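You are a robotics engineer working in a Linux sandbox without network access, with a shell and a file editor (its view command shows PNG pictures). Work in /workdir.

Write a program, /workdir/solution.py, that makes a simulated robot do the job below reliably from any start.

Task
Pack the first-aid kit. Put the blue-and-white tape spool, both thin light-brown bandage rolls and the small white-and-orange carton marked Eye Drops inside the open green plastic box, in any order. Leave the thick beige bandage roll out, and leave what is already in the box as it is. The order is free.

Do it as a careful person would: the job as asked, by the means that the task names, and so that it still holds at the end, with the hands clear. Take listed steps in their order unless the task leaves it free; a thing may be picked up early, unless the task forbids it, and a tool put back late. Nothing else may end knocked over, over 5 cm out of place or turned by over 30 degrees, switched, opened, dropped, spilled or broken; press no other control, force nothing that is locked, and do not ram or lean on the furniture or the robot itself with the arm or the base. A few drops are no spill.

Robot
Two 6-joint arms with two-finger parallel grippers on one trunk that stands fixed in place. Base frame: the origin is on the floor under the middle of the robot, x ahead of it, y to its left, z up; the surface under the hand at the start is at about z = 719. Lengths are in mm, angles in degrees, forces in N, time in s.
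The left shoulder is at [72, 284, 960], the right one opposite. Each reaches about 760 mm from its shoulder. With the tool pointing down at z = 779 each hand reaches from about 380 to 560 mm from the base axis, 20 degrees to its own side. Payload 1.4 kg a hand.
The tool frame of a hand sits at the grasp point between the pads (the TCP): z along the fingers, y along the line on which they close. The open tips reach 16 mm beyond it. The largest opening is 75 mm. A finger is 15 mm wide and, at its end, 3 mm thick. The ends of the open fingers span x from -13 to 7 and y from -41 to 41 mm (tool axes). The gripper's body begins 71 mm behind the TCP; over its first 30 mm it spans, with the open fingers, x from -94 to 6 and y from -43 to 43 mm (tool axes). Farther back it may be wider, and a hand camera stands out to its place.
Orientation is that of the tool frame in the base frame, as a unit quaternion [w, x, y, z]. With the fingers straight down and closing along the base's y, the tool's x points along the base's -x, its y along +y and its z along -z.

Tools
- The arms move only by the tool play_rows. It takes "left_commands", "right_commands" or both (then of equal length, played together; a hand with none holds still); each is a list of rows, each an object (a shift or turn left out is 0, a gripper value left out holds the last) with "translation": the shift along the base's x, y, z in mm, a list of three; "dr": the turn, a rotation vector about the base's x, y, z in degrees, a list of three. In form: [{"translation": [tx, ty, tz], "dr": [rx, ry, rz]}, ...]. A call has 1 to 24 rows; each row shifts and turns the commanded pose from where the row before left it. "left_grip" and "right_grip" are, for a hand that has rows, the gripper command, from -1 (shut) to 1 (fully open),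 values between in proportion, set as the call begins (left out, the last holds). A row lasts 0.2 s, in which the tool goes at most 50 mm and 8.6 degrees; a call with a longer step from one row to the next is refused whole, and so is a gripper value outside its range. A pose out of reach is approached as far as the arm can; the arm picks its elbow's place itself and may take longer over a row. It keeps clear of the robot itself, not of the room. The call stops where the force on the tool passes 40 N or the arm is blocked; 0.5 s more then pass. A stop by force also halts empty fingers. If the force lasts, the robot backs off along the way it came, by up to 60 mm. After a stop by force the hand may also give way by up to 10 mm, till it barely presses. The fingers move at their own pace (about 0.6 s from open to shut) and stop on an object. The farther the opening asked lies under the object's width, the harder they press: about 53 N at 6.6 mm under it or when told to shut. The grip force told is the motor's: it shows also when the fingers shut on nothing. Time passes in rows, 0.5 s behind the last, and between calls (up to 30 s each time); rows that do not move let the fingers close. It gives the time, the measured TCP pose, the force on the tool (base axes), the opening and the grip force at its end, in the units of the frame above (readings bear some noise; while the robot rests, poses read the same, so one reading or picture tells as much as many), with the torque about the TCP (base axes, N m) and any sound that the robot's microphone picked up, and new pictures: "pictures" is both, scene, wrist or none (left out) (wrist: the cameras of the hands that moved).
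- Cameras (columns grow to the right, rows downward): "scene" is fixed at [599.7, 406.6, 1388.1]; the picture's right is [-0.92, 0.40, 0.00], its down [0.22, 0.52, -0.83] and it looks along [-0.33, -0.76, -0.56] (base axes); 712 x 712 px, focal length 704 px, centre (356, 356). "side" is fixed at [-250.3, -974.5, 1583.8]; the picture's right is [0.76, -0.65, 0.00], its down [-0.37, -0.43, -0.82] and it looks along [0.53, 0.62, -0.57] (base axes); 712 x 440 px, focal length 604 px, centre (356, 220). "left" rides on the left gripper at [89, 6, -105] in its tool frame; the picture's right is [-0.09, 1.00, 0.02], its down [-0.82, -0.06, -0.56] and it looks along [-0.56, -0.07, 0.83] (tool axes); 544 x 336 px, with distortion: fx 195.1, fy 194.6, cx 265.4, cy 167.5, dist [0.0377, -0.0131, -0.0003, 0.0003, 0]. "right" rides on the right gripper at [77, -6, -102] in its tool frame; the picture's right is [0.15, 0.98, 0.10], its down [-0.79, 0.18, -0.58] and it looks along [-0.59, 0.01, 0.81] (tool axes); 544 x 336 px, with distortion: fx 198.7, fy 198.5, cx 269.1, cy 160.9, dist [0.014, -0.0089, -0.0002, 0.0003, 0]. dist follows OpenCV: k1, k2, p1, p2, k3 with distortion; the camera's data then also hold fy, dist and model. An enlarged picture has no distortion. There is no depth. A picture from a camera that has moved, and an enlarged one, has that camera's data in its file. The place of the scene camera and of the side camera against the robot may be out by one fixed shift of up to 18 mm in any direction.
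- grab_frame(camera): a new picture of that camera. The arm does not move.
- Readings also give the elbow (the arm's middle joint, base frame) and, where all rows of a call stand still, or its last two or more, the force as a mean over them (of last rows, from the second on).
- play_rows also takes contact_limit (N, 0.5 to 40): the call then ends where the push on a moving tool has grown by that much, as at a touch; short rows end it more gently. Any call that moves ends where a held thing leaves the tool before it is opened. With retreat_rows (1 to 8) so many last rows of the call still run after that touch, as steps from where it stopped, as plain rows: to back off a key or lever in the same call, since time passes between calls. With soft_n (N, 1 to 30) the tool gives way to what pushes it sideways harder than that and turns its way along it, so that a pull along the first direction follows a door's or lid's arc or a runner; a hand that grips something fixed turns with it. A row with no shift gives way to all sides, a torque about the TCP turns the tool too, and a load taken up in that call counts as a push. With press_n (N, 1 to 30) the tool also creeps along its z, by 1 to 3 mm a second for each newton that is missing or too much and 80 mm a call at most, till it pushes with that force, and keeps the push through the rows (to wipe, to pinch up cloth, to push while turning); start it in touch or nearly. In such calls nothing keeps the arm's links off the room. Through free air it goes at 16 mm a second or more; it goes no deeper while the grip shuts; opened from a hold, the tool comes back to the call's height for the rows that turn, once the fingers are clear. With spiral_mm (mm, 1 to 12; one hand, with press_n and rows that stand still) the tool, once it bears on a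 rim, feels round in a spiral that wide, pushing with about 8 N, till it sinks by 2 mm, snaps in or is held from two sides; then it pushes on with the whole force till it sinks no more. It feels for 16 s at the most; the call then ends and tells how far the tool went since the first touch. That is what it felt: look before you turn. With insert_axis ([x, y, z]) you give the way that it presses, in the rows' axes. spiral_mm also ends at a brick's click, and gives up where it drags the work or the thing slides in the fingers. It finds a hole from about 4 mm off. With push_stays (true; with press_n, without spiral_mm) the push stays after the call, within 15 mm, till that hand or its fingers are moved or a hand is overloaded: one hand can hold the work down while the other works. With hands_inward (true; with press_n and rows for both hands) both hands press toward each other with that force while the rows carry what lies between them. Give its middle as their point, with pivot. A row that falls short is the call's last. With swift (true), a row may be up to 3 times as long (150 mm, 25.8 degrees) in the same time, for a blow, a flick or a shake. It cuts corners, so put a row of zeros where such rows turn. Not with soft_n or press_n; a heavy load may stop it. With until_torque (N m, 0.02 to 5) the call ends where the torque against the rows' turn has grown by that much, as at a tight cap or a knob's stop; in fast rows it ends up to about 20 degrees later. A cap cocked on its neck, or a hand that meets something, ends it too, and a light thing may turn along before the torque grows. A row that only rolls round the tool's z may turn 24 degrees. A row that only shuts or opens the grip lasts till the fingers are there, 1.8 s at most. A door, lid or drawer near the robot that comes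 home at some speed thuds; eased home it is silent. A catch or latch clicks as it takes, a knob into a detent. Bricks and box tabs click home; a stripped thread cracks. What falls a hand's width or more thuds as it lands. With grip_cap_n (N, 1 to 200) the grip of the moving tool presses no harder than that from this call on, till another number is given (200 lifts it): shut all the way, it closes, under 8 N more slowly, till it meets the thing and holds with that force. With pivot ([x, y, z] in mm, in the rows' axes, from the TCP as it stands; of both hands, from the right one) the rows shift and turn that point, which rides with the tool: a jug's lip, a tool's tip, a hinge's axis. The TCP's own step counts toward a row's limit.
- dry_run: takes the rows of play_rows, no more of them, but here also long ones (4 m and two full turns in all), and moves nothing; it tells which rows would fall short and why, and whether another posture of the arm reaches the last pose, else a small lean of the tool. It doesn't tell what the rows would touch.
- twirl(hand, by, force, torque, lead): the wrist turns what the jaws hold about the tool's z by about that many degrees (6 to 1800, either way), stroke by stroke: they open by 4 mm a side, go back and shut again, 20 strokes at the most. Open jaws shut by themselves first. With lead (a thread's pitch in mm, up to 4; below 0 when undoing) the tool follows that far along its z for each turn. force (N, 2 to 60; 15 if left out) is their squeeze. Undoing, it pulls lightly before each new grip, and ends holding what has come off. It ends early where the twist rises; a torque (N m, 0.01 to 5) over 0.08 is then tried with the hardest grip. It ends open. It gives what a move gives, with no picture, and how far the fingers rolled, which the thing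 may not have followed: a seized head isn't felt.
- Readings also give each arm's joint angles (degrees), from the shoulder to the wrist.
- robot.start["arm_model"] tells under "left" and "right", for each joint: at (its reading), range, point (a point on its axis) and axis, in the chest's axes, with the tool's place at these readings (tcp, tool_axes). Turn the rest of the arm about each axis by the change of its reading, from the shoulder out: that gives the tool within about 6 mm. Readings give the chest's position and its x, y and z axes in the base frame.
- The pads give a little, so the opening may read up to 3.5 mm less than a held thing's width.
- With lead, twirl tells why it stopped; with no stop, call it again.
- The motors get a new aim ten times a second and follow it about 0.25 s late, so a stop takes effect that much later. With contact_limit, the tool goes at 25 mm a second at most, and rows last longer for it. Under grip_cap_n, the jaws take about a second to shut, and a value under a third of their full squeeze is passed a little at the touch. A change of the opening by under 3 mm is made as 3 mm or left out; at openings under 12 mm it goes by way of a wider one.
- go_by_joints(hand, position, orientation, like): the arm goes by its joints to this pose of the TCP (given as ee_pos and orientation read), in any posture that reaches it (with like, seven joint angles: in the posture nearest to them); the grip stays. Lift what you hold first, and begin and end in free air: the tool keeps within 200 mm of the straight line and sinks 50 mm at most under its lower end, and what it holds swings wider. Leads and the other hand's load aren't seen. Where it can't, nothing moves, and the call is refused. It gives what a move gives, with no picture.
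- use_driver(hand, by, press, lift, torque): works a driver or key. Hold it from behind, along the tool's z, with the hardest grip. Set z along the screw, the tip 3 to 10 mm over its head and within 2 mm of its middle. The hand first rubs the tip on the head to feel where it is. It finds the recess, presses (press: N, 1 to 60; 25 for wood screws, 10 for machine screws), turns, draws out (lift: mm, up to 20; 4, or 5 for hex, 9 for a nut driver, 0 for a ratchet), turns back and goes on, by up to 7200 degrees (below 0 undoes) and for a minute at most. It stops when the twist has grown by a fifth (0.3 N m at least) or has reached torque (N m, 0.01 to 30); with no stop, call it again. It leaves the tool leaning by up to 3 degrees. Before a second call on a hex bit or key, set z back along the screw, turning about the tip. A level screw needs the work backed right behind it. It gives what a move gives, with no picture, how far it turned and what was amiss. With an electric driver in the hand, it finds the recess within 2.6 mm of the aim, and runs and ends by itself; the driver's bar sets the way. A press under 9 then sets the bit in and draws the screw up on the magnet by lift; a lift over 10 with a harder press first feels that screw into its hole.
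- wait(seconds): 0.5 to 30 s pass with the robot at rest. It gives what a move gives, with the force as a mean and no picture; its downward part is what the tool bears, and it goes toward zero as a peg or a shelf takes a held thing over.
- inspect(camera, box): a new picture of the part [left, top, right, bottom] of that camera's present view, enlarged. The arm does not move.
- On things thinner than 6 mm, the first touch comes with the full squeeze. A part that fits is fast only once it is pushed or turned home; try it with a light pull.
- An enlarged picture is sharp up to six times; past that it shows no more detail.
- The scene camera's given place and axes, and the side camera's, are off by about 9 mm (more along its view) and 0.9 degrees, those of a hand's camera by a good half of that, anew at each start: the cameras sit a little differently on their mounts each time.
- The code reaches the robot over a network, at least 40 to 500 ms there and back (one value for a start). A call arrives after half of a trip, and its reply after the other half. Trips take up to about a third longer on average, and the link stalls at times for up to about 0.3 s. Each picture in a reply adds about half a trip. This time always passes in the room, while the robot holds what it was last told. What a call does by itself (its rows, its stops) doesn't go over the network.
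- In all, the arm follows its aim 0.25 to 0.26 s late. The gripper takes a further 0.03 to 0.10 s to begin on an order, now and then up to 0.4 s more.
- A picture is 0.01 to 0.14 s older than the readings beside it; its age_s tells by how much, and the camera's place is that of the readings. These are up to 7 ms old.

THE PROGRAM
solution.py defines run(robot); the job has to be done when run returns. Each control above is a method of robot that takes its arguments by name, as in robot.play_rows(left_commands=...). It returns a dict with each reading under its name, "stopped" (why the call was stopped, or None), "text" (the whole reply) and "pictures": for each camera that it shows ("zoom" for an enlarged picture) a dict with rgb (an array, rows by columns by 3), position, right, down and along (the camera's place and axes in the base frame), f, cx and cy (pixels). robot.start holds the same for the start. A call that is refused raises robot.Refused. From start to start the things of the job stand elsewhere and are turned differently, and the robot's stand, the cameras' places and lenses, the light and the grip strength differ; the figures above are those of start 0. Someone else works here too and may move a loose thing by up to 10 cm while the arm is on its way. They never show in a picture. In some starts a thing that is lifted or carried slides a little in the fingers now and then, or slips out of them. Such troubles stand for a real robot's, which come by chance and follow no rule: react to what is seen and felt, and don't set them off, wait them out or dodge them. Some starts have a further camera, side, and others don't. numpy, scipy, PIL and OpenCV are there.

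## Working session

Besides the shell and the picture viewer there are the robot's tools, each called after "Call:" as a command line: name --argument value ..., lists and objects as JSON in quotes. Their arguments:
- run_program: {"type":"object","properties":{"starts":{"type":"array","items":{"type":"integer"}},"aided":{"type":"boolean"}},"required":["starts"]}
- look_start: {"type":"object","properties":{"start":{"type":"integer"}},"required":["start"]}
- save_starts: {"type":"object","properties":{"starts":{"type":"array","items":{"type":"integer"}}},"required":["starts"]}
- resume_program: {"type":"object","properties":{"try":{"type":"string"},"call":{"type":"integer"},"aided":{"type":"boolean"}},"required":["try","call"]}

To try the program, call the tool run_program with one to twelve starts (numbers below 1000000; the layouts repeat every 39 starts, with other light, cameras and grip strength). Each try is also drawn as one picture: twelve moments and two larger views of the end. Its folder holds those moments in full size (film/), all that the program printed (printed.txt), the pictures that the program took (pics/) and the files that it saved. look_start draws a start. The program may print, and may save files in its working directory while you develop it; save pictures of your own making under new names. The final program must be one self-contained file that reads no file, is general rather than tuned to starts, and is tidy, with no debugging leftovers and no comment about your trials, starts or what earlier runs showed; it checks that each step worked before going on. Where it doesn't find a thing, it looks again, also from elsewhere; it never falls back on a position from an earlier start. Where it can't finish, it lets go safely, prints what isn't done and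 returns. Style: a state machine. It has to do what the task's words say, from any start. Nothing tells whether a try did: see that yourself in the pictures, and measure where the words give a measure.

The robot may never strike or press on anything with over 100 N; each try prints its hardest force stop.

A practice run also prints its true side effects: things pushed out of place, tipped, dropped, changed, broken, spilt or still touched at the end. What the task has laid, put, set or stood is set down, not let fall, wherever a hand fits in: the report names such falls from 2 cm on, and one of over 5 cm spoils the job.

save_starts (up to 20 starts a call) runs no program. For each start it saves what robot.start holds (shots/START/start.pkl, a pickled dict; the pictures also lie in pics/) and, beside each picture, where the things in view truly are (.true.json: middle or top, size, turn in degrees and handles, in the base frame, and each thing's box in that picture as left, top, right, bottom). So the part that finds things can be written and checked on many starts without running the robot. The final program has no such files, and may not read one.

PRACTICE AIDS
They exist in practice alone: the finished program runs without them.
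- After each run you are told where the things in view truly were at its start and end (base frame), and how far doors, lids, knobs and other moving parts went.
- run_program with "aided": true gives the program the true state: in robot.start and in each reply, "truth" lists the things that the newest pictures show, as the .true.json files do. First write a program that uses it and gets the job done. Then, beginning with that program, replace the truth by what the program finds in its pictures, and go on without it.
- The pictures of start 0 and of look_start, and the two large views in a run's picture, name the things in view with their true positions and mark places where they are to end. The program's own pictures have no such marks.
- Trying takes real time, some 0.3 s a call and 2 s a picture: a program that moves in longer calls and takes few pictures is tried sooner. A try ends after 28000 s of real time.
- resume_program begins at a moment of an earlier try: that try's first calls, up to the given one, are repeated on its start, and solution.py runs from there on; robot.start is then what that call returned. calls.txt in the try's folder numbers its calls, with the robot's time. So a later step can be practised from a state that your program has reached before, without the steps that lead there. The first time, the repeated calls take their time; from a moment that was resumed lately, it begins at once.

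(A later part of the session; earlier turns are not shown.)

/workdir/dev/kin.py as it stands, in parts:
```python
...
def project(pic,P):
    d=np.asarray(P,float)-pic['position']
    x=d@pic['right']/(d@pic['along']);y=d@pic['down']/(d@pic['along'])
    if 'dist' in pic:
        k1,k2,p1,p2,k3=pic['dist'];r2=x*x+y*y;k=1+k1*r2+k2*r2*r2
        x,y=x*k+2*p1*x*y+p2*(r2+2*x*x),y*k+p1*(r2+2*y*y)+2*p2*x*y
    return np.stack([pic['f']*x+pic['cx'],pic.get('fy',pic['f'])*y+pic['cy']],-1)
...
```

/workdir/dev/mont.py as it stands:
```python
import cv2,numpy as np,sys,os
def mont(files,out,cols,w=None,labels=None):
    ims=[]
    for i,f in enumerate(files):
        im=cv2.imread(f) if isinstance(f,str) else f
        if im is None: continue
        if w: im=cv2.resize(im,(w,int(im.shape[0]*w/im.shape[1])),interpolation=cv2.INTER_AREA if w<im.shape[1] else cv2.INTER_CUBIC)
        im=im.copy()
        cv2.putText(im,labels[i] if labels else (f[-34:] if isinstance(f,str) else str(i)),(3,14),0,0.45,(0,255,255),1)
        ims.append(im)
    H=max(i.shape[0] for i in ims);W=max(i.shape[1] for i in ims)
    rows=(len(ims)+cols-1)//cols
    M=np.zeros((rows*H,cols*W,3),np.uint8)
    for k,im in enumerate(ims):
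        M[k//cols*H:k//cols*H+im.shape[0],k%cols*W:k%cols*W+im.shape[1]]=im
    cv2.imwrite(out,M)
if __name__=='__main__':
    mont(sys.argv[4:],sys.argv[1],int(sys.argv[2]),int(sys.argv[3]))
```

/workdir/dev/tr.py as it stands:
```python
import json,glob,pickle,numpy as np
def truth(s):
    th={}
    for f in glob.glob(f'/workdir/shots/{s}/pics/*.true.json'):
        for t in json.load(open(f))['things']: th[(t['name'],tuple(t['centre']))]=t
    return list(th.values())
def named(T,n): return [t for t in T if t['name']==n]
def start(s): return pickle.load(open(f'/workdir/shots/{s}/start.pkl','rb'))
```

View /workdir/view/a.png

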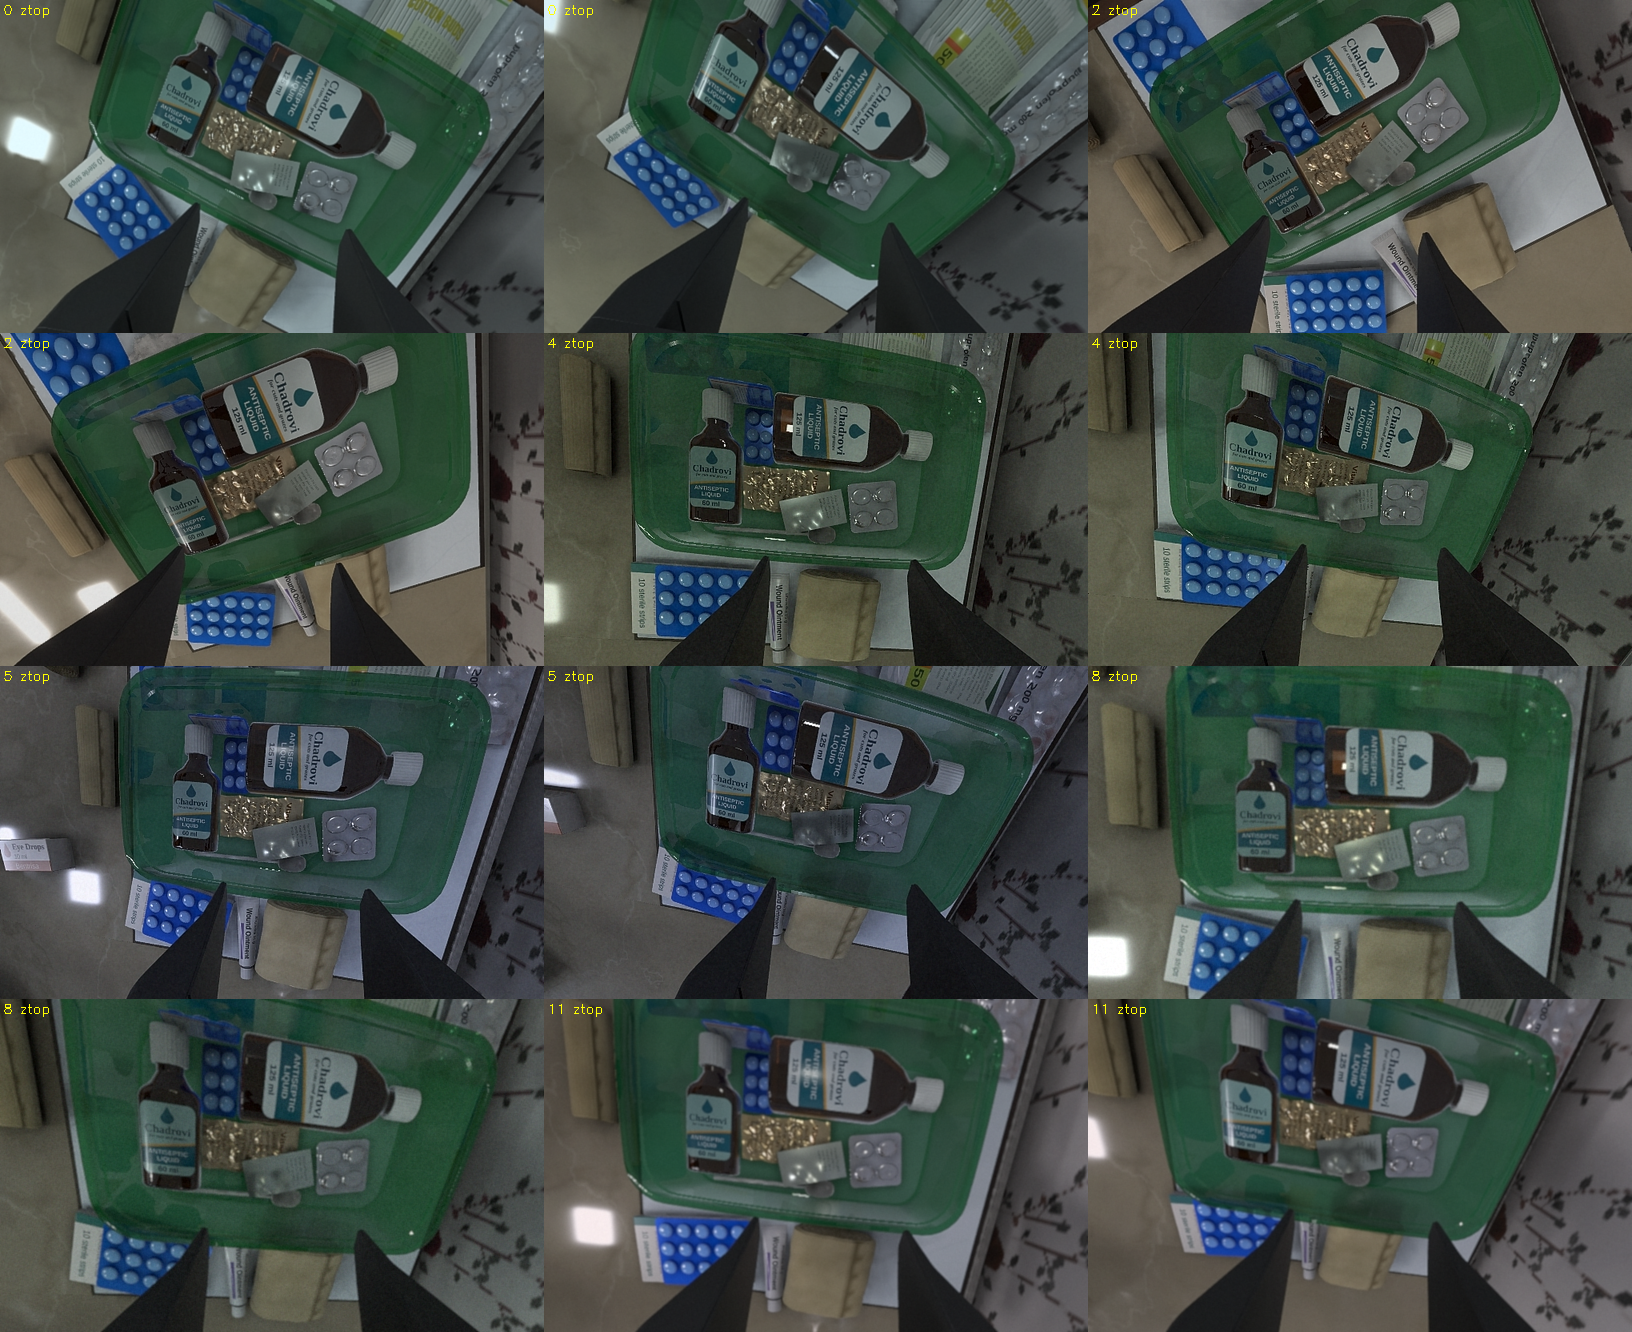

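View /workdir/view/b.png

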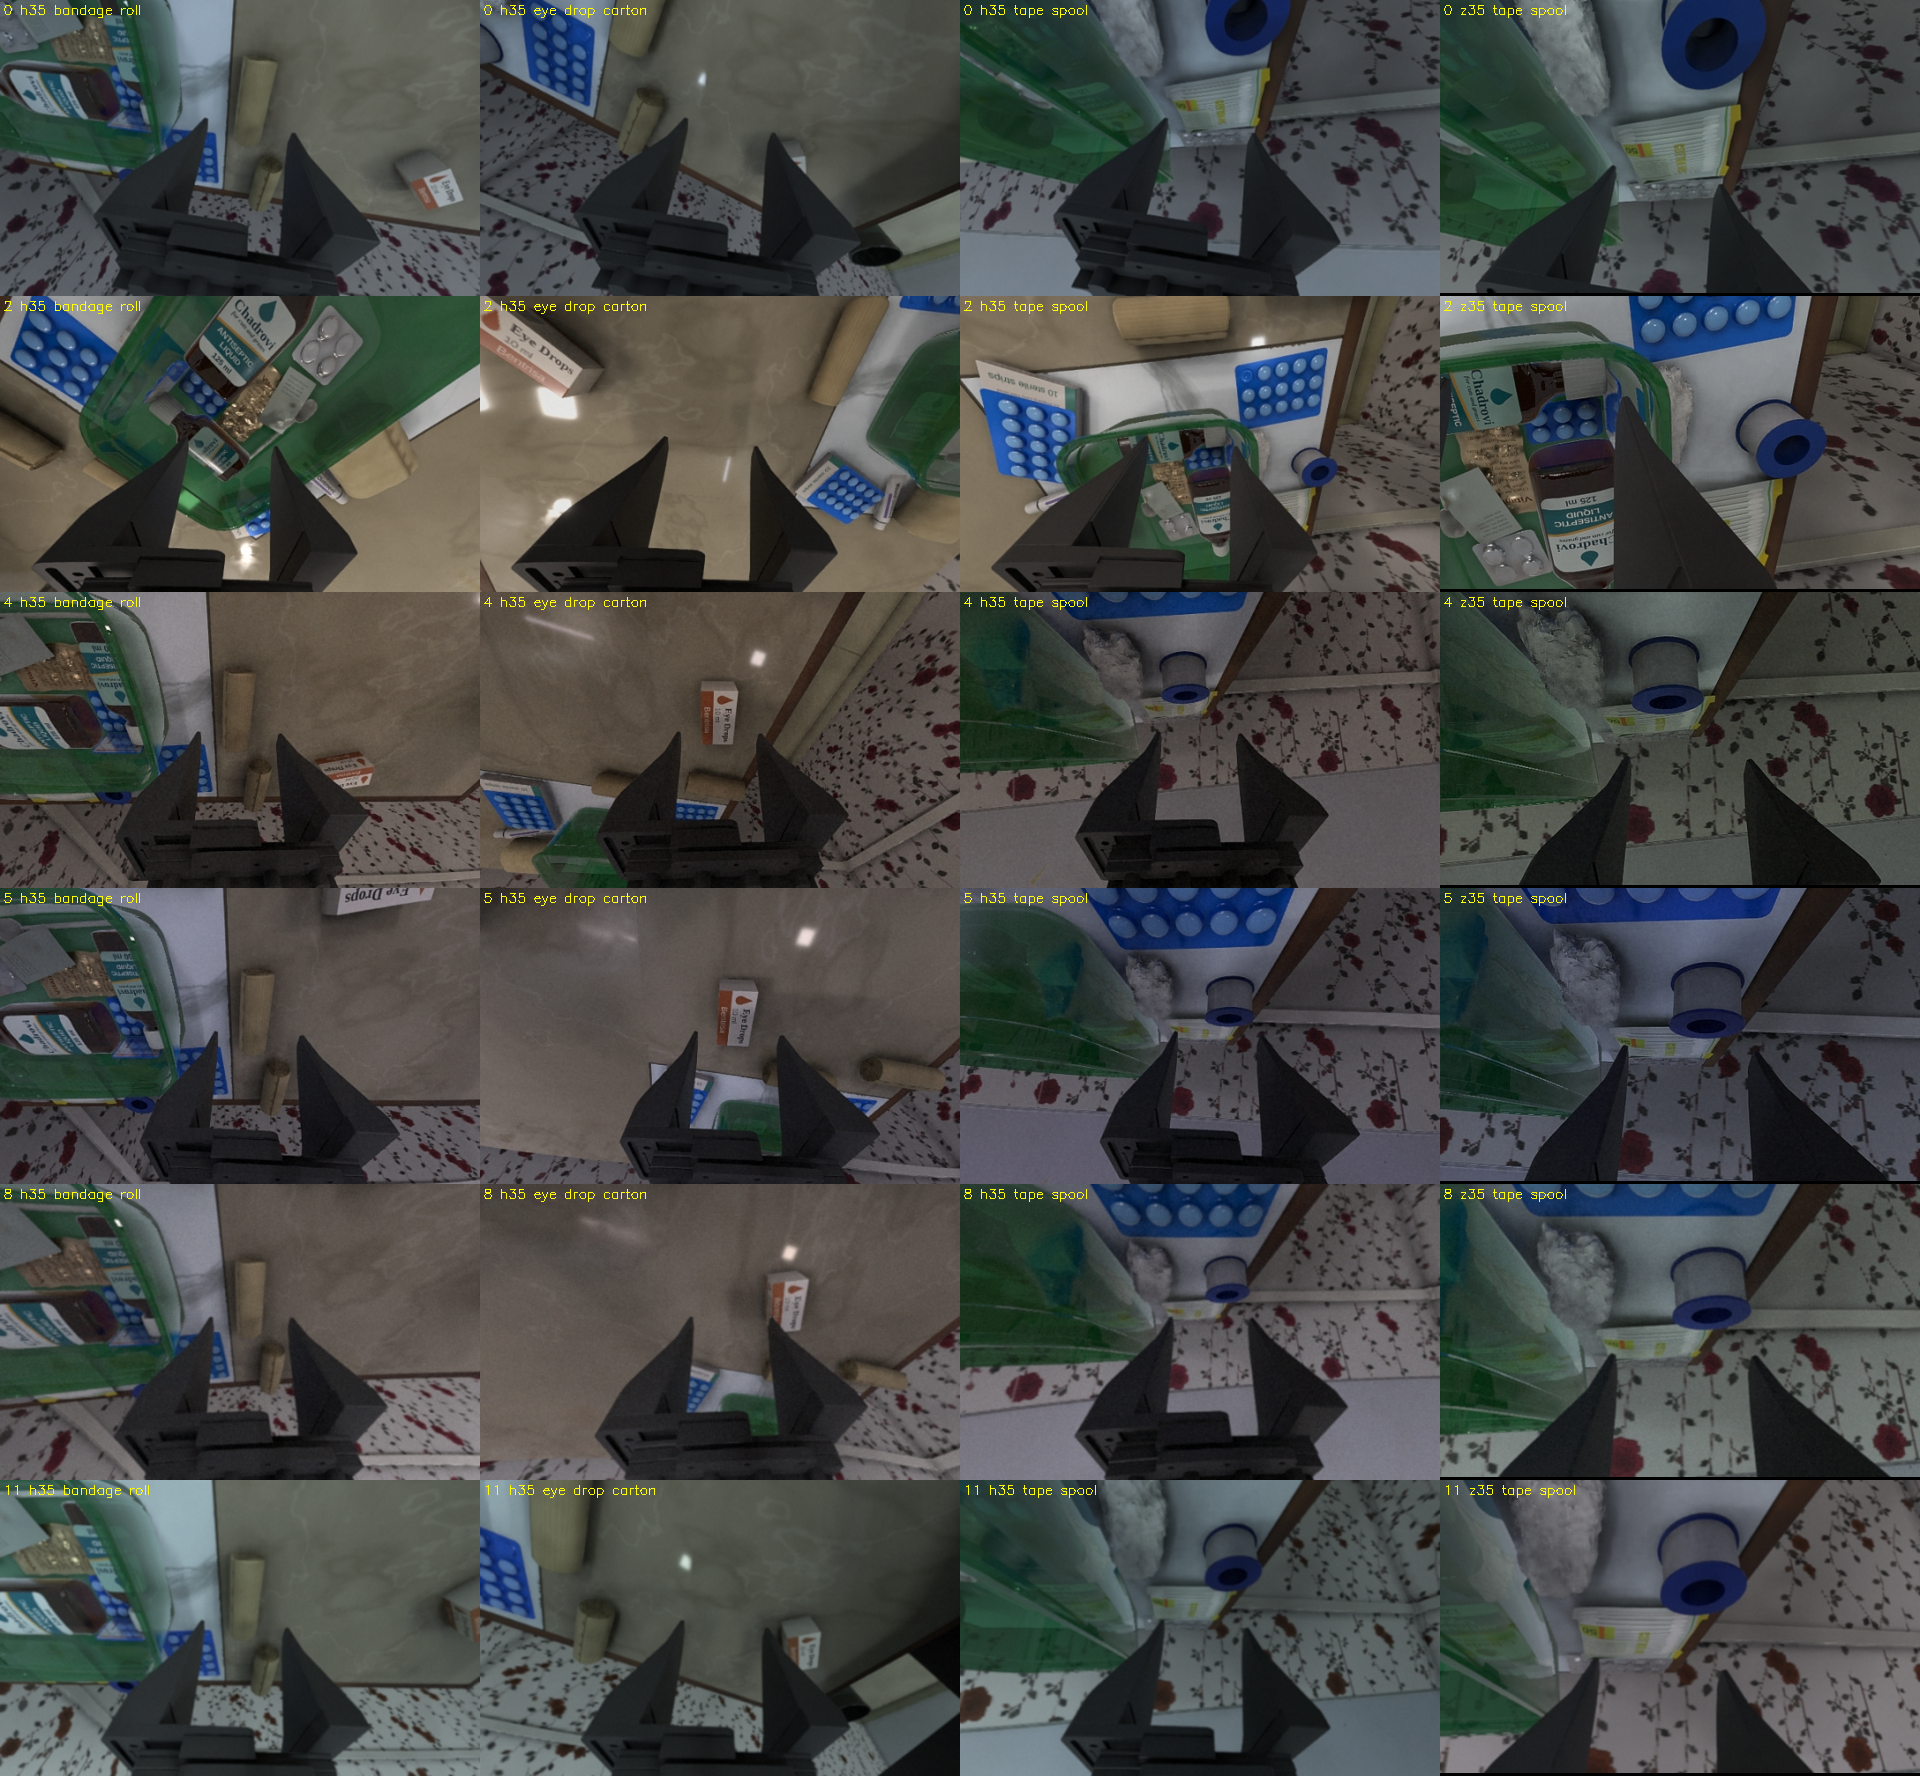

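```bash
cd /workdir; for s in 0 2 11; do echo; echo $s; sed -E 's/open=.*q=/q=/; s/ +/ /g; s/F=\[[^]]*\]//; s/, 0.0,/,/' runs/004_start$s/moves.txt | cut -c1-170; done
```

```text
0

top back 0 t=7.7 p=[ 518. -496.1 858.8] err=[-1.2 0.6 3.9] rot=[-0.5 -0.2 0.8]  q=[-35.5, 63.8, 42.0, 78.7, 66.7, 82.7] 
top back 0 t=10.3 p=[ 535.3 -466. 863.6] err=[-1.7 2.6 -6.8] rot=[0.6 0.5 0.4]  q=[-26.3, 61.5, 39.5, 78.9, 83.7, 83.4] 
over bandage roll t=16.4 p=[ 489.9 -195.1 852.2] err=[-2.1 -0.1 -4.8] rot=[ 0.3 0.9 -0.4]  q=[15.8, 54.5, 54.2, 72.2, 89.5, -23.8] 
75 t=18.0 p=[ 495. -193.3 829.4] err=[3. 1.7 7.4] rot=[ 0.7 -0.9 -0.1]  q=[15.9, 54.6, 58.9, 65.6, 89.5, -23.9] 
35 t=20.4 p=[ 495. -194.4 788.4] err=[3. 0.6 6.4] rot=[ 0.7 -0.6 -0.1]  q=[15.8, 57.4, 63.2, 58.6, 89.5, -24.1] 
 t=22.5 p=[ 490.5 -194.1 847.8] err=[-1.5 0.9 -9.2] rot=[ 0.1 1. -0. ]  q=[15.9, 54.9, 54.4, 71.7, 89.5, -24.1] 
over bandage roll t=24.2 p=[ 435.1 -284.6 852. ] err=[ 1.1 1.4 -4. ] rot=[ 0.3 0.6 -0. ]  q=[6.0, 35.9, 86.8, 57.8, 89.6, -34.1] 
75 t=25.9 p=[ 438.5 -285. 825.1] err=[4.5 1. 4.1] rot=[ 0.5 -0.8 0.1]  q=[5.9, 37.5, 90.4, 51.3, 89.6, -34.3] 
35 t=28.3 p=[ 437.7 -285. 786.5] err=[3.7 1. 5.5] rot=[ 0.5 -0.7 0.1]  q=[5.8, 41.4, 93.5, 44.4, 89.6, -34.3] 
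 t=30.4 p=[ 432.1 -285.3 850.8] err=[-1.9 0.7 -5.2] rot=[0.3 1. 0.1]  q=[5.9, 35.6, 87.6, 57.6, 89.6, -34.2] 
over eye drop carton t=32.4 p=[ 382.1 -188.1 853.7] err=[ 39.1 -87.1 -5.3] rot=[ -0.4 1.2 -23.3]  q=[24.0, 28.3, 98.6, 54.3, 89.6, -42.8] 
75 t=34.1 p=[ 387.2 -186.1 827.5] err=[ 44.2 -85.1 3.5] rot=[ 0.7 -0.3 -23.1]  q=[23.9, 30.2, 101.9, 47.2, 89.6, -42.9] 
35 t=36.5 p=[ 388.1 -185.8 788.1] err=[ 45.1 -84.8 4.1] rot=[ 0.7 -0.4 -23.1]  q=[23.9, 34.9, 104.7, 39.7, 89.6, -42.9] 
 t=38.6 p=[ 379.8 -190.1 851.8] err=[ 36.8 -89.1 -7.2] rot=[ -0.5 1.3 -23.3]  q=[23.8, 27.9, 99.7, 53.7, 89.6, -43.0] 
over tape spool t=43.5 p=[ 643.4 -372.2 861.7] err=[ 19.7 -66.5 5.8] rot=[ 6.2 -6.2 -7.3]  q=[-5.2, 72.0, 19.4, 66.1, 108.9, 55.7] 
75 t=45.2 p=[ 641.2 -372.8 815.2] err=[ 17.5 -67.1 -5.7] rot=[ 6.2 -4.7 -7.4]  q=[-5.2, 70.4, 32.8, 55.7, 108.9, 55.7] 
35 t=47.5 p=[ 644. -373.1 785. ] err=[ 20.3 -67.4 4.1] rot=[ 6.2 -6.1 -7.4]  q=[-5.3, 70.1, 40.6, 46.9, 108.9, 55.6] 
 t=49.7 p=[ 644.6 -372.9 863.8] err=[ 20.9 -67.2 7.9] rot=[ 6.2 -6.6 -7.4]  q=[-5.2, 72.0, 19.0, 66.1, 108.9, 55.7] 

2

top back 0 t=5.3 p=[506.8 -58.3 857.5] err=[ 3.3 -3.1 1.9] rot=[-0.3 -0.7 0.2]  q=[16.4, 63.4, 42.9, 76.8, 66.8, 90.5] 
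top back 0 t=7.5 p=[495.5 -23.7 867.7] err=[ 0.7 0.2 -4. ] rot=[ 0.3 0.5 -0.2]  q=[24.9, 61.7, 38.6, 77.9, 81.8, 90.3] 
over bandage roll t=9.7 p=[453.2 -35.1 864.1] err=[206.2 38.9 -0.9] rot=[ 4.6 -7.9 129.6]  q=[26.9, 41.3, 76.4, 59.5, 83.3, 117.2] 
75 t=11.2 p=[456.3 -34. 842.2] err=[209.3 40. 12.2] rot=[ 3.3 -9.4 129.6]  q=[26.8, 42.1, 80.4, 53.1, 83.3, 117.2] 
35 t=13.1 p=[455.3 -33.5 801.6] err=[208.3 40.5 11.6] rot=[ 3.3 -9.4 129.7]  q=[27.0, 45.7, 84.1, 45.9, 83.3, 117.3] 
 t=14.8 p=[454.7 -35.3 862. ] err=[207.7 38.7 -3. ] rot=[ 4.2 -8.1 129.6]  q=[26.8, 41.5, 76.6, 59.0, 83.3, 117.2] 
over bandage roll t=16.7 p=[455.8 -36.1 862.2] err=[109.8 80.9 -1.8] rot=[ 6.7 3.5 -50.7]  q=[26.7, 41.5, 76.5, 58.9, 83.3, 117.6] 
75 t=18.2 p=[459.4 -35. 844.2] err=[113.4 82. 15.2] rot=[ 8.1 2.5 -50.7]  q=[26.6, 42.0, 80.3, 53.0, 83.3, 117.7] 
35 t=20.1 p=[459.4 -34.9 803.4] err=[113.4 82.1 14.4] rot=[ 8. 2.6 -50.6]  q=[26.6, 45.7, 83.6, 46.2, 83.3, 117.7] 
 t=21.8 p=[456. -36.9 862.3] err=[110. 80.1 -1.7] rot=[ 6.8 3.6 -50.8]  q=[26.6, 41.4, 76.7, 58.8, 83.3, 117.6] 
over eye drop carton t=24.4 p=[ 350.2 -255.3 870.9] err=[114.2 82.7 2.9] rot=[ 1.7 8.3 -51.3]  q=[0.8, 22.6, 104.7, 59.1, 85.0, 36.9] 
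75 t=25.9 p=[ 349.1 -255.8 842. ] err=[113.1 82.2 9. ] rot=[ 2. 7.4 -51.1]  q=[0.8, 24.4, 109.2, 52.0, 85.1, 36.8] 
35 t=27.8 p=[ 351.2 -256.1 804.1] err=[115.2 81.9 11.1] rot=[ 2.1 7.3 -51.1]  q=[0.7, 29.3, 111.9, 44.3, 85.1, 36.7] 
 t=29.5 p=[ 347.1 -256.8 869.9] err=[111.1 81.2 1.9] rot=[ 1.5 8.5 -51.1]  q=[0.6, 22.3, 105.5, 59.0, 85.1, 36.5] 
over tape spool t=32.6 p=[401.2 -42.1 877.1] err=[ 61.2 -134.1 11.1] rot=[ -8.1 -0.4 -123.5]  q=[36.8, 59.4, 40.6, 86.5, 89.4, 0.4] 
75 t=34.1 p=[399.1 -42.7 838.6] err=[ 59.1 -134.7 7.6] rot=[ -9.1 -0.5 -123.4]  q=[36.9, 60.1, 48.4, 78.9, 89.4, 0.4] 
35 t=36.0 p=[401.6 -41.6 803.8] err=[ 61.6 -133.6 12.8] rot=[ -8.1 -0.4 -123.4]  q=[36.8, 61.5, 53.3, 71.8, 89.4, 0.3] 
 t=37.8 p=[397.6 -44.5 862.8] err=[ 57.6 -136.5 -3.2] rot=[ -10.1 -0.6 -123.2]  q=[36.8, 60.0, 43.2, 85.0, 89.4, 0.2] 

11

top back 0 t=6.8 p=[ 567.3 -470.9 850.3] err=[-0.4 -4.1 3.9] rot=[-0.8 -0.3 0.2]  q=[-30.0, 66.9, 37.8, 74.7, 66.6, 99.8] 
top back 0 t=9.1 p=[ 574.1 -436.8 856.2] err=[-1. -0.6 -5.9] rot=[ 0.3 0.4 -0. ]  q=[-21.6, 60.6, 43.3, 72.2, 83.3, 103.6] 
over bandage roll t=16.2 p=[ 525.7 -171.4 846.5] err=[-0.9 -3. -7.5] rot=[ 0.2 1. -0.4]  q=[17.0, 64.9, 34.9, 77.5, 87.7, -27.5] 
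75 t=17.7 p=[ 526.8 -170.9 817.3] err=[ 0.2 -2.5 -1.7] rot=[ 0.3 0.5 -0.4]  q=[17.1, 64.5, 42.3, 70.0, 87.8, -27.5] 
35 t=19.7 p=[ 529.8 -170.1 784.9] err=[ 3.2 -1.7 5.9] rot=[ 0.5 -0.5 -0.3]  q=[17.1, 65.2, 48.2, 62.4, 87.8, -27.5] 
 t=21.4 p=[ 526.6 -170.9 845.7] err=[-0. -2.5 -8.3] rot=[-0.1 1. -0.3]  q=[17.1, 65.6, 33.7, 78.0, 87.8, -27.5] 
over bandage roll t=23.0 p=[ 478. -262. 847.5] err=[ 1. 1. -5.5] rot=[ 0.4 1.2 -0.4]  q=[8.5, 46.8, 69.2, 65.1, 89.5, -36.1] 
75 t=24.6 p=[ 481.7 -261.8 825.2] err=[4.7 1.2 7.2] rot=[ 0.6 -0.6 -0.3]  q=[8.5, 47.2, 73.4, 58.6, 89.5, -36.2] 
35 t=26.5 p=[ 481.4 -262.1 783.8] err=[4.4 0.9 5.8] rot=[ 0.5 -0.4 -0.3]  q=[8.5, 50.9, 76.6, 52.0, 89.5, -36.2] 
 t=28.3 p=[ 476.2 -262.9 847.7] err=[-0.8 0.1 -5.3] rot=[ 0.4 1. -0.2]  q=[8.5, 46.2, 70.2, 64.5, 89.5, -36.3] 
over eye drop carton t=30.1 p=[ 376.5 -169.8 851.9] err=[ 72.5 -68.8 -4.1] rot=[ -0.1 0.7 -21.4]  q=[27.5, 27.8, 99.7, 53.1, 89.7, -46.1] 
75 t=31.7 p=[ 378.2 -168.7 823.8] err=[ 74.2 -67.7 2.8] rot=[ 0.7 -0.3 -21.3]  q=[27.5, 29.9, 103.5, 46.1, 89.7, -46.1] 
35 t=33.7 p=[ 380.2 -167.7 782.9] err=[ 76.2 -66.7 1.9] rot=[ 0.7 -0.3 -21.3]  q=[27.6, 35.1, 105.7, 38.5, 89.7, -46.1] 
 t=35.4 p=[ 375.4 -170.2 848.6] err=[ 71.4 -69.2 -7.4] rot=[ -0.2 0.8 -21.3]  q=[27.5, 28.0, 100.2, 52.6, 89.7, -46.1] 
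over tape spool t=39.8 p=[ 680. -307.2 858. ] err=[ 8.6 -33.8 5.9] rot=[ 6.4 -0.5 8.8]  q=[1.9, 75.0, 16.9, 55.8, 108.0, 34.8] 
75 t=41.3 p=[ 678.6 -307.4 816.3] err=[ 7.2 -34. -0.8] rot=[6.4 0.6 8.6]  q=[1.9, 73.3, 29.4, 46.2, 108.0, 34.8] 
35 t=43.3 p=[ 680. -307.9 783. ] err=[ 8.6 -34.5 5.9] rot=[6.5 0. 8.6]  q=[1.8, 73.8, 36.2, 38.3, 108.0, 34.8] 
 t=45.1 p=[ 680. -307.5 860.4] err=[ 8.6 -34.1 8.3] rot=[ 6.4 -0.6 8.6]  q=[1.8, 74.6, 17.3, 55.7, 108.0, 34.9] 
```

```bash
cd /workdir; cat > dev/t4.py <<'E'
import sys;sys.path.insert(0,'dev')
from kin import *
from tr import *
from mont import mont
def feats(rgb):
    L=np.log(cv2.GaussianBlur(rgb.astype(np.float32),(0,0),1.0)+6)
    return L[...,0]-L[...,1],L[...,1]-L[...,2],L.mean(-1)
ims=[];lab=[]
def add(rgb,l):
    a,b,v=feats(rgb);a-=np.median(a);b-=np.median(b)
    g=lambda x:cv2.applyColorMap(np.clip(128+x*128,0,255).astype(np.uint8),cv2.COLORMAP_TURBO)
    ims.extend([rgb[...,::-1],g(a/.5),g(b/.5)]);lab.extend([l,'R-G','G-B'])
for s,tag in((4,'h75 bandage roll'),(5,'h75 eye drop carton'),(11,'h75 bandage roll'),(5,'h75 tape spool'),(8,'top'),(5,'top')):
    e=[e for e in pickle.load(open(f'runs/004_start{s}/log.pkl','rb')) if e['tag']==tag][0];add(e['pic']['rgb'],f'{s} {tag}')
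for s in(4,5,13,16):
    add(start(s)['pictures']['scene']['rgb'][300:636,:544] if s!=16 else start(s)['pictures']['scene']['rgb'][300:636,168:],str(s))
mont(ims,'view/a.png',6,320,lab)
E
python3 dev/t4.py
```

```text
(no output)
```

View /workdir/view/a.png

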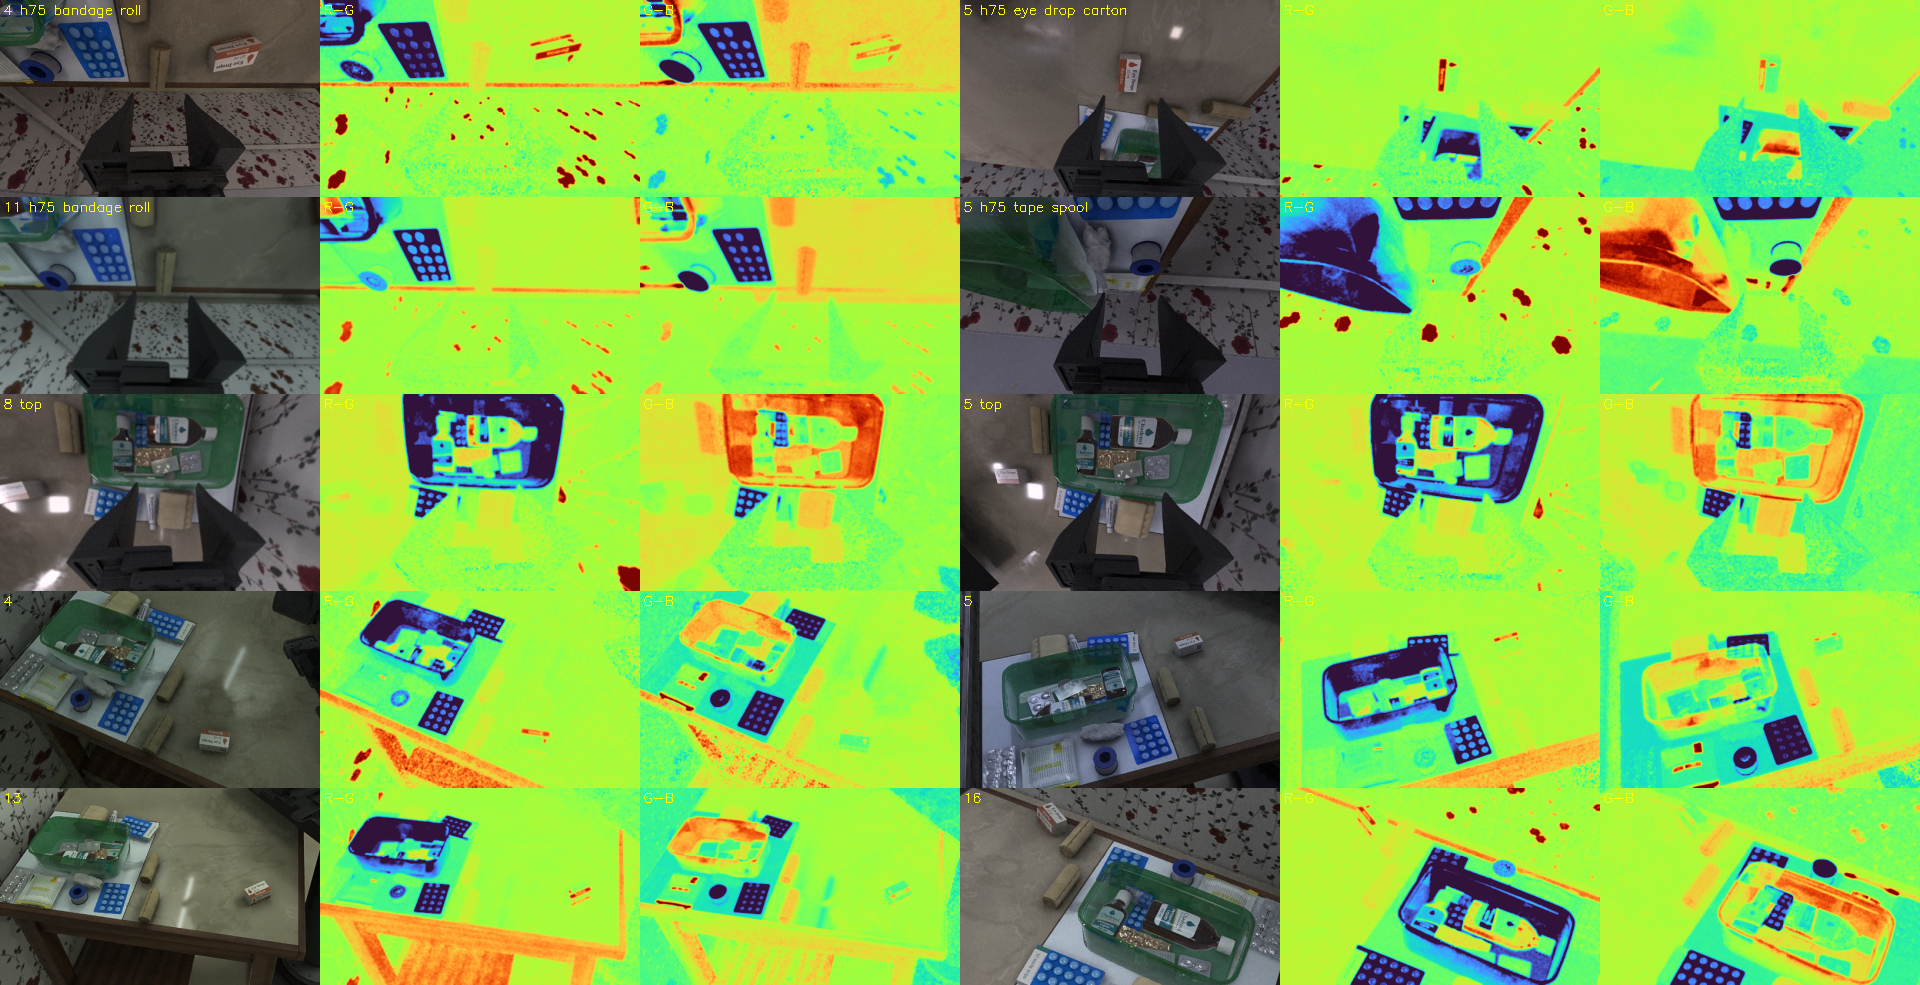

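```bash
cd /workdir; cat > dev/t5.py <<'E'
import sys;sys.path.insert(0,'dev')
from kin import *
from tr import *
from mont import mont
np.set_printoptions(precision=2,suppress=True,linewidth=200,floatmode='fixed',sign=' ')
def feats(rgb):
    L=np.log(cv2.GaussianBlur(rgb.astype(np.float32),(0,0),.8)+6)
    return np.dstack([L[...,0]-L[...,1],L[...,1]-L[...,2],L.mean(-1)])
def samp(F,pic,P):
    u=project(pic,P).round().astype(int);h,w=F.shape[:2];ok=(u[:,0]>=0)&(u[:,0]<w)&(u[:,1]>=0)&(u[:,1]<h)
    return F[u[ok,1],u[ok,0]] if ok.sum()>3 else np.full((4,3),np.nan)
rng=np.random.default_rng(0)
def stats(pic,T,l):
    F=feats(pic['rgb']);b=named(T,'first-aid box')[0];z0=b['foot_top_z'][0];Rb=Ro.from_euler('z',b['yaw'],degrees=True).as_matrix();o=np.r_[b['centre'][:2],z0]
    B=lambda lo,hi:rng.uniform(lo,hi,(400,3))@Rb.T+o
    tab=np.median(samp(F,pic,B([-100,-350,0],[100,-170,0])),0)
    sh=np.median(samp(F,pic,B([-60,-148,0],[60,-135,0])),0)-tab
    ro=np.median(samp(F,pic,B([-50,-186,18],[0,-180,22])),0)-tab
    st=samp(F,pic,B([-150,-135,2],[-90,-95,2]));st=np.median(st[st[:,1]<=np.nanmedian(st[:,1])],0)-tab
    a=rng.uniform(0,6.3,100);sp=np.median(samp(F,pic,np.array(named(T,'tape spool')[0]['centre'])+np.c_[15*np.cos(a),15*np.sin(a),13+0*a]),0)-tab
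    c=named(T,'eye drop carton')[0];Rc=Ro.from_euler('z',c['yaw'],degrees=True).as_matrix()
    ca=samp(F,pic,rng.uniform([-26,-14,15],[26,14,15],(300,3))@Rc.T+c['centre'])-tab;k=np.argsort(ca[:,0])
    rim=np.median(samp(F,pic,np.r_[B([-71,-90,73],[-69,90,73]),B([69,-90,73],[71,90,73])]),0)-tab
    f=lambda v:' '.join('%3.0f'%(100*x) for x in v)
    print('%-10s'%l,'tab',f(tab[:2]),'|sheet',f(sh),'|roll',f(ro),'|strip',f(st),'|spool',f(sp),'|wh',f(np.median(ca[k[:len(k)//2]],0)),'|or',f(np.median(ca[k[-len(k)//6:]],0)),'|rim',f(rim))
import warnings;warnings.simplefilter('ignore')
for s in range(20): stats(start(s)['pictures']['scene'],truth(s),str(s))
ims=[];lab=[]
for s in(0,2,4,5,8,11):
    for e in pickle.load(open(f'runs/004_start{s}/log.pkl','rb')):
        if s in(4,11) and e['tag'] in('sbox','s bandage roll','h75 bandage roll','z75 bandage roll'): stats(e['pic'],truth(s),f"{s} {e['tag'][:5]}")
        if e['tag']=='s eye drop carton' : ims.append(e['pic']['rgb'][130:-130,130:-130,::-1]);lab.append(str(s))
for s in(2,5,8):
    for e in pickle.load(open(f'runs/004_start{s}/log.pkl','rb')):
        if e['tag']=='s bandage roll' : ims.append(e['pic']['rgb'][130:-130,130:-130,::-1]);lab.append(str(s))
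mont(ims,'view/a.png',6,300,lab)
E
python3 dev/t5.py
```

```text
0          tab   6  18 |sheet   1   7  -4 |roll   3  11 -43 |strip -75 -71 -50 |spool -11 -19 -42 |wh  -4 -10  45 |or  26   0  -8 |rim -48  18 -64
1          tab  -2   8 |sheet -11 -17  51 |roll   0  -0 -44 |strip -71 -18 -63 |spool -42  -8 -61 |wh  -1  -5 -22 |or  30  14 -43 |rim -68  22 -60
2          tab   6  17 |sheet -11 -18  44 |roll   3   6 -26 |strip -44 -43 -32 |spool -55 -11 -81 |wh  -1  -7  -0 |or  42  13 -30 |rim -58  25 -71
3          tab  -2   3 |sheet -10 -19  57 |roll   2  10 -10 |strip -67 -86 -18 |spool -12 -33   9 |wh  -1  -1   4 |or  44  28 -17 |rim -24   3   6
4          tab  -5  18 |sheet  -8 -15  57 |roll   5  10  -5 |strip -87 -79 -57 |spool -16 -47 -53 |wh   1   1 -17 |or  31   8 -16 |rim  -7 -11  26
5          tab  -1  -0 |sheet  -8 -18  55 |roll   3  12   7 |strip -66 -89 -54 |spool  -8 -22 -32 |wh  -1   0   9 |or  18   7  -1 |rim  -2  -3   8
6          tab  13  10 |sheet -10 -15  47 |roll   3  11   5 |strip -61 -77 -29 |spool -12 -29 -39 |wh  -3  -4  -9 |or  38  28 -40 |rim -48  18 -58
7          tab   1  18 |sheet -11 -14  42 |roll   3  12   4 |strip -51 -72 -12 |spool -23 -59 -33 |wh  -5  -9  46 |or   5  -4  24 |rim -53  16 -51
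8          tab   1  13 |sheet -10 -15  43 |roll   2  12  19 |strip -84 -73 -49 |spool -12 -39 -34 |wh  -1  -7  41 |or  28  20  -8 |rim  -2  -1  11
9          tab  11  15 |sheet -12 -19  34 |roll   4  11  -1 |strip -136 -106 -72 |spool -21 -64 -40 |wh  -5 -13  56 |or  -1  -9  10 |rim -62  13 -55
10         tab   9  12 |sheet -11 -18  42 |roll   3   9  -4 |strip -48 -67  -2 |spool -31 -70 -51 |wh  -4 -11  39 |or  35   5 -24 |rim -59  19 -67
11         tab   9   8 |sheet -10 -16  45 |roll   4  17 -12 |strip -82 -93 -59 |spool -11 -20 -14 |wh  -3  -8  34 |or   2   2 -38 |rim  -9 -13   1
12         tab   5  21 |sheet  -2  -4 -21 |roll  -1  -6 -20 |strip -82 -80 -58 |spool -11 -28 -59 |wh  -3  -9  40 |or  27  12  -7 |rim -48   8 -61
13         tab  -1  20 |sheet -10 -15  30 |roll   5  14 -57 |strip -82 -70 -52 |spool -10 -17  -3 |wh   2  -4 -37 |or  25   8 -36 |rim -38   9 -55
14         tab   9  13 |sheet -12 -17  34 |roll   0   3 -43 |strip -94 -74 -43 |spool -14 -26 -40 |wh   2  -2 -32 |or  45  13 -28 |rim -36  -3 -47
15         tab  17  16 |sheet -23  -9  17 |roll  -0   0 -40 |strip -68 -83 -34 |spool  -9 -18  31 |wh  -0   0 -12 |or  22  15 -17 |rim -32  10 -27
16         tab   4   8 |sheet -37   5 -29 |roll   3  11 -13 |strip -66 -55 -38 |spool  -3  -7 -41 |wh  -4  -7  -7 |or   0  -2  -9 |rim -11 -10 -13
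17         tab  -2  20 |sheet  -8 -16  27 |roll   5  11 -11 |strip -76 -83 -68 |spool -19 -70 -65 |wh  -2  -8  41 |or  34  24 -36 |rim -35   6 -54
18         tab  14   8 |sheet -11 -14  27 |roll   2   5   1 |strip -61 -69 -35 |spool -18 -61 -34 |wh  -4  -8  35 |or  36  12 -29 |rim -54  19 -67
19         tab  -0  16 |sheet -39   3 -19 |roll   3   7 -24 |strip -123 -84 -81 |spool -13 -32 -55 |wh  -4 -10  53 |or   1  -3  25 |rim -24  -1  -8
4 sbox     tab  -2  27 |sheet -11 -24  66 |roll   2   1   5 |strip -95 -90 -55 |spool -15 -50 -42 |wh nan nan nan |or nan nan nan |rim -11 -20  36
4 s ban    tab  -4  20 |sheet  -9 -16  60 |roll   4   9   0 |strip -91 -84 -37 |spool nan nan nan |wh nan nan nan |or nan nan nan |rim nan nan nan
4 s ban    tab  -5  19 |sheet  -8 -15  60 |roll   5  10  -2 |strip -93 -84 -46 |spool nan nan nan |wh nan nan nan |or nan nan nan |rim nan nan nan
4 h75 b    tab  13  16 |sheet -10 -18  41 |roll   5  12  -3 |strip -128 -89 -64 |spool -22 -46 -52 |wh  -4 -11  63 |or  24   2  10 |rim  -4 -10 -25
4 z75 b    tab   1  21 |sheet nan nan nan |roll nan nan nan |strip -107 -86 -48 |spool nan nan nan |wh  -5 -11  72 |or  29   9   7 |rim nan nan nan
4 h75 b    tab  12  16 |sheet -10 -19  42 |roll   5  10  -4 |strip  -8 -18 -74 |spool -13 -13 -71 |wh  -4 -11  38 |or   1  -1  -0 |rim -10 -14 -11
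4 z75 b    tab  -0  21 |sheet  -9 -17  40 |roll   4   8  -3 |strip  -6 -17 -72 |spool  -8 -18 -69 |wh  -4 -11  50 |or   1  -1  -9 |rim -33 -87 -70
11 sbox    tab  13  25 |sheet -14 -32  70 |roll  -0   1  10 |strip -93 -113 -40 |spool -15 -34  18 |wh nan nan nan |or nan nan nan |rim -13 -29  32
11 s ban   tab  10  11 |sheet -12 -18  48 |roll   3  14   5 |strip -81 -99 -20 |spool nan nan nan |wh nan nan nan |or nan nan nan |rim nan nan nan
11 s ban   tab   9  10 |sheet -11 -17  61 |roll   3  16   1 |strip -86 -96 -18 |spool nan nan nan |wh nan nan nan |or nan nan nan |rim nan nan nan
11 h75 b   tab  -5  11 |sheet  -9 -15  48 |roll   3  13   9 |strip -68 -88 -38 |spool -15 -48 -26 |wh nan nan nan |or nan nan nan |rim -41  -8 -20
11 z75 b   tab   8  11 |sheet nan nan nan |roll nan nan nan |strip -98 -101 -50 |spool nan nan nan |wh nan nan nan |or nan nan nan |rim nan nan nan
11 h75 b   tab  -5  11 |sheet  -9 -15  48 |roll   2  12   7 |strip -41 -71 -31 |spool -19 -67 -53 |wh  -1  -7  24 |or  35  18 -34 |rim -45  10 -28
11 z75 b   tab   8  11 |sheet -12 -18  38 |roll   2  14   2 |strip -77 -96 -47 |spool -37 -94 -63 |wh nan nan nan |or nan nan nan |rim -63  17 -56
```

View /workdir/view/a.png

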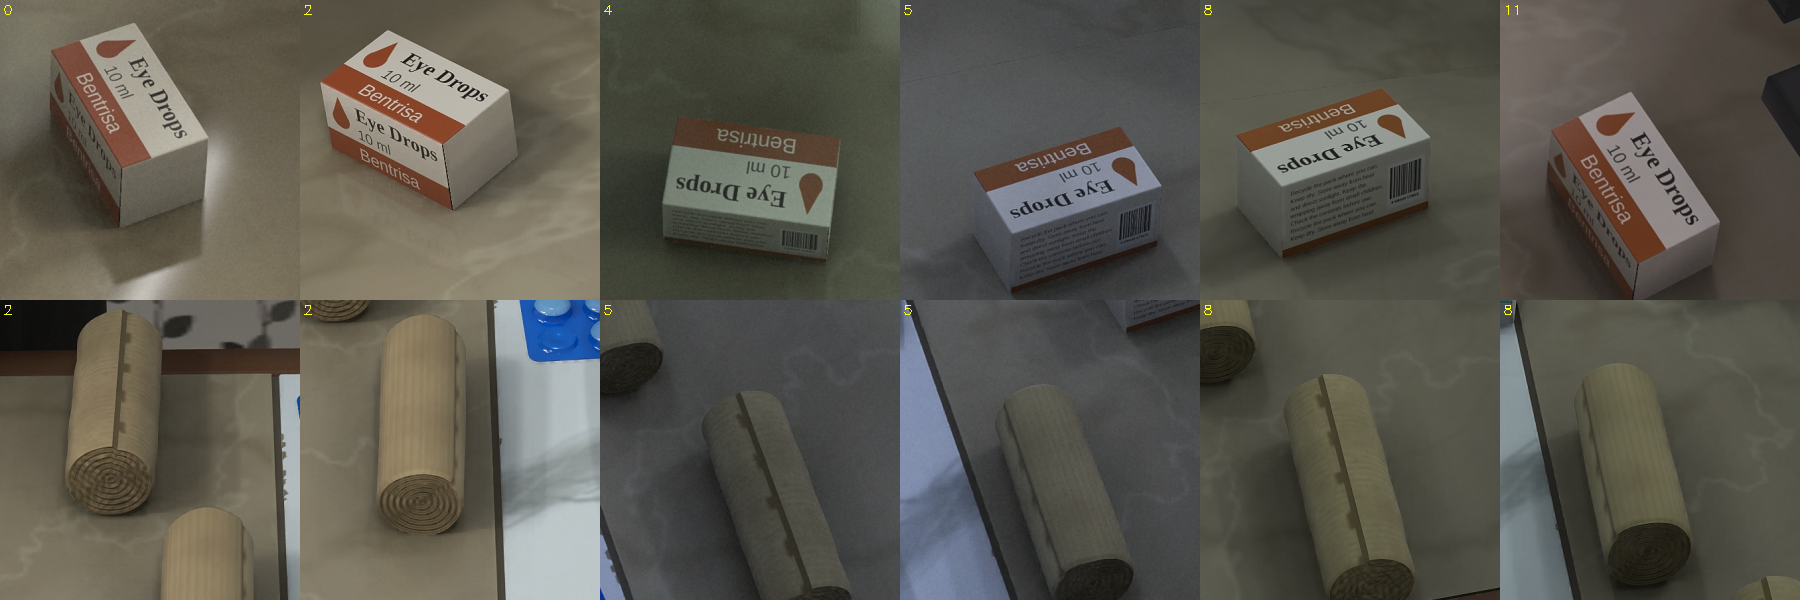

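```bash
cd /workdir; cat > dev/t6.py <<'E'
import sys;sys.path.insert(0,'dev')
from kin import *
from mont import mont
ims=[]
for s in(2,8):
    e=[e for e in pickle.load(open(f'runs/004_start{s}/log.pkl','rb')) if e['tag']=='sbox'][0]
    rgb=e['pic']['rgb'][130:580]
    L=np.log(cv2.GaussianBlur(rgb.astype(np.float32),(0,0),.8)+6);g=L[...,1]-L[...,0];g-=np.median(g)
    ims+=[(255*(rgb[...,::-1]/255.)**.7).astype(np.uint8),cv2.applyColorMap(np.clip(50+g*250,0,255).astype(np.uint8),cv2.COLORMAP_TURBO)]
mont(ims,'view/a.png',2)
E
python3 dev/t6.py
```

```text
(no output)
```

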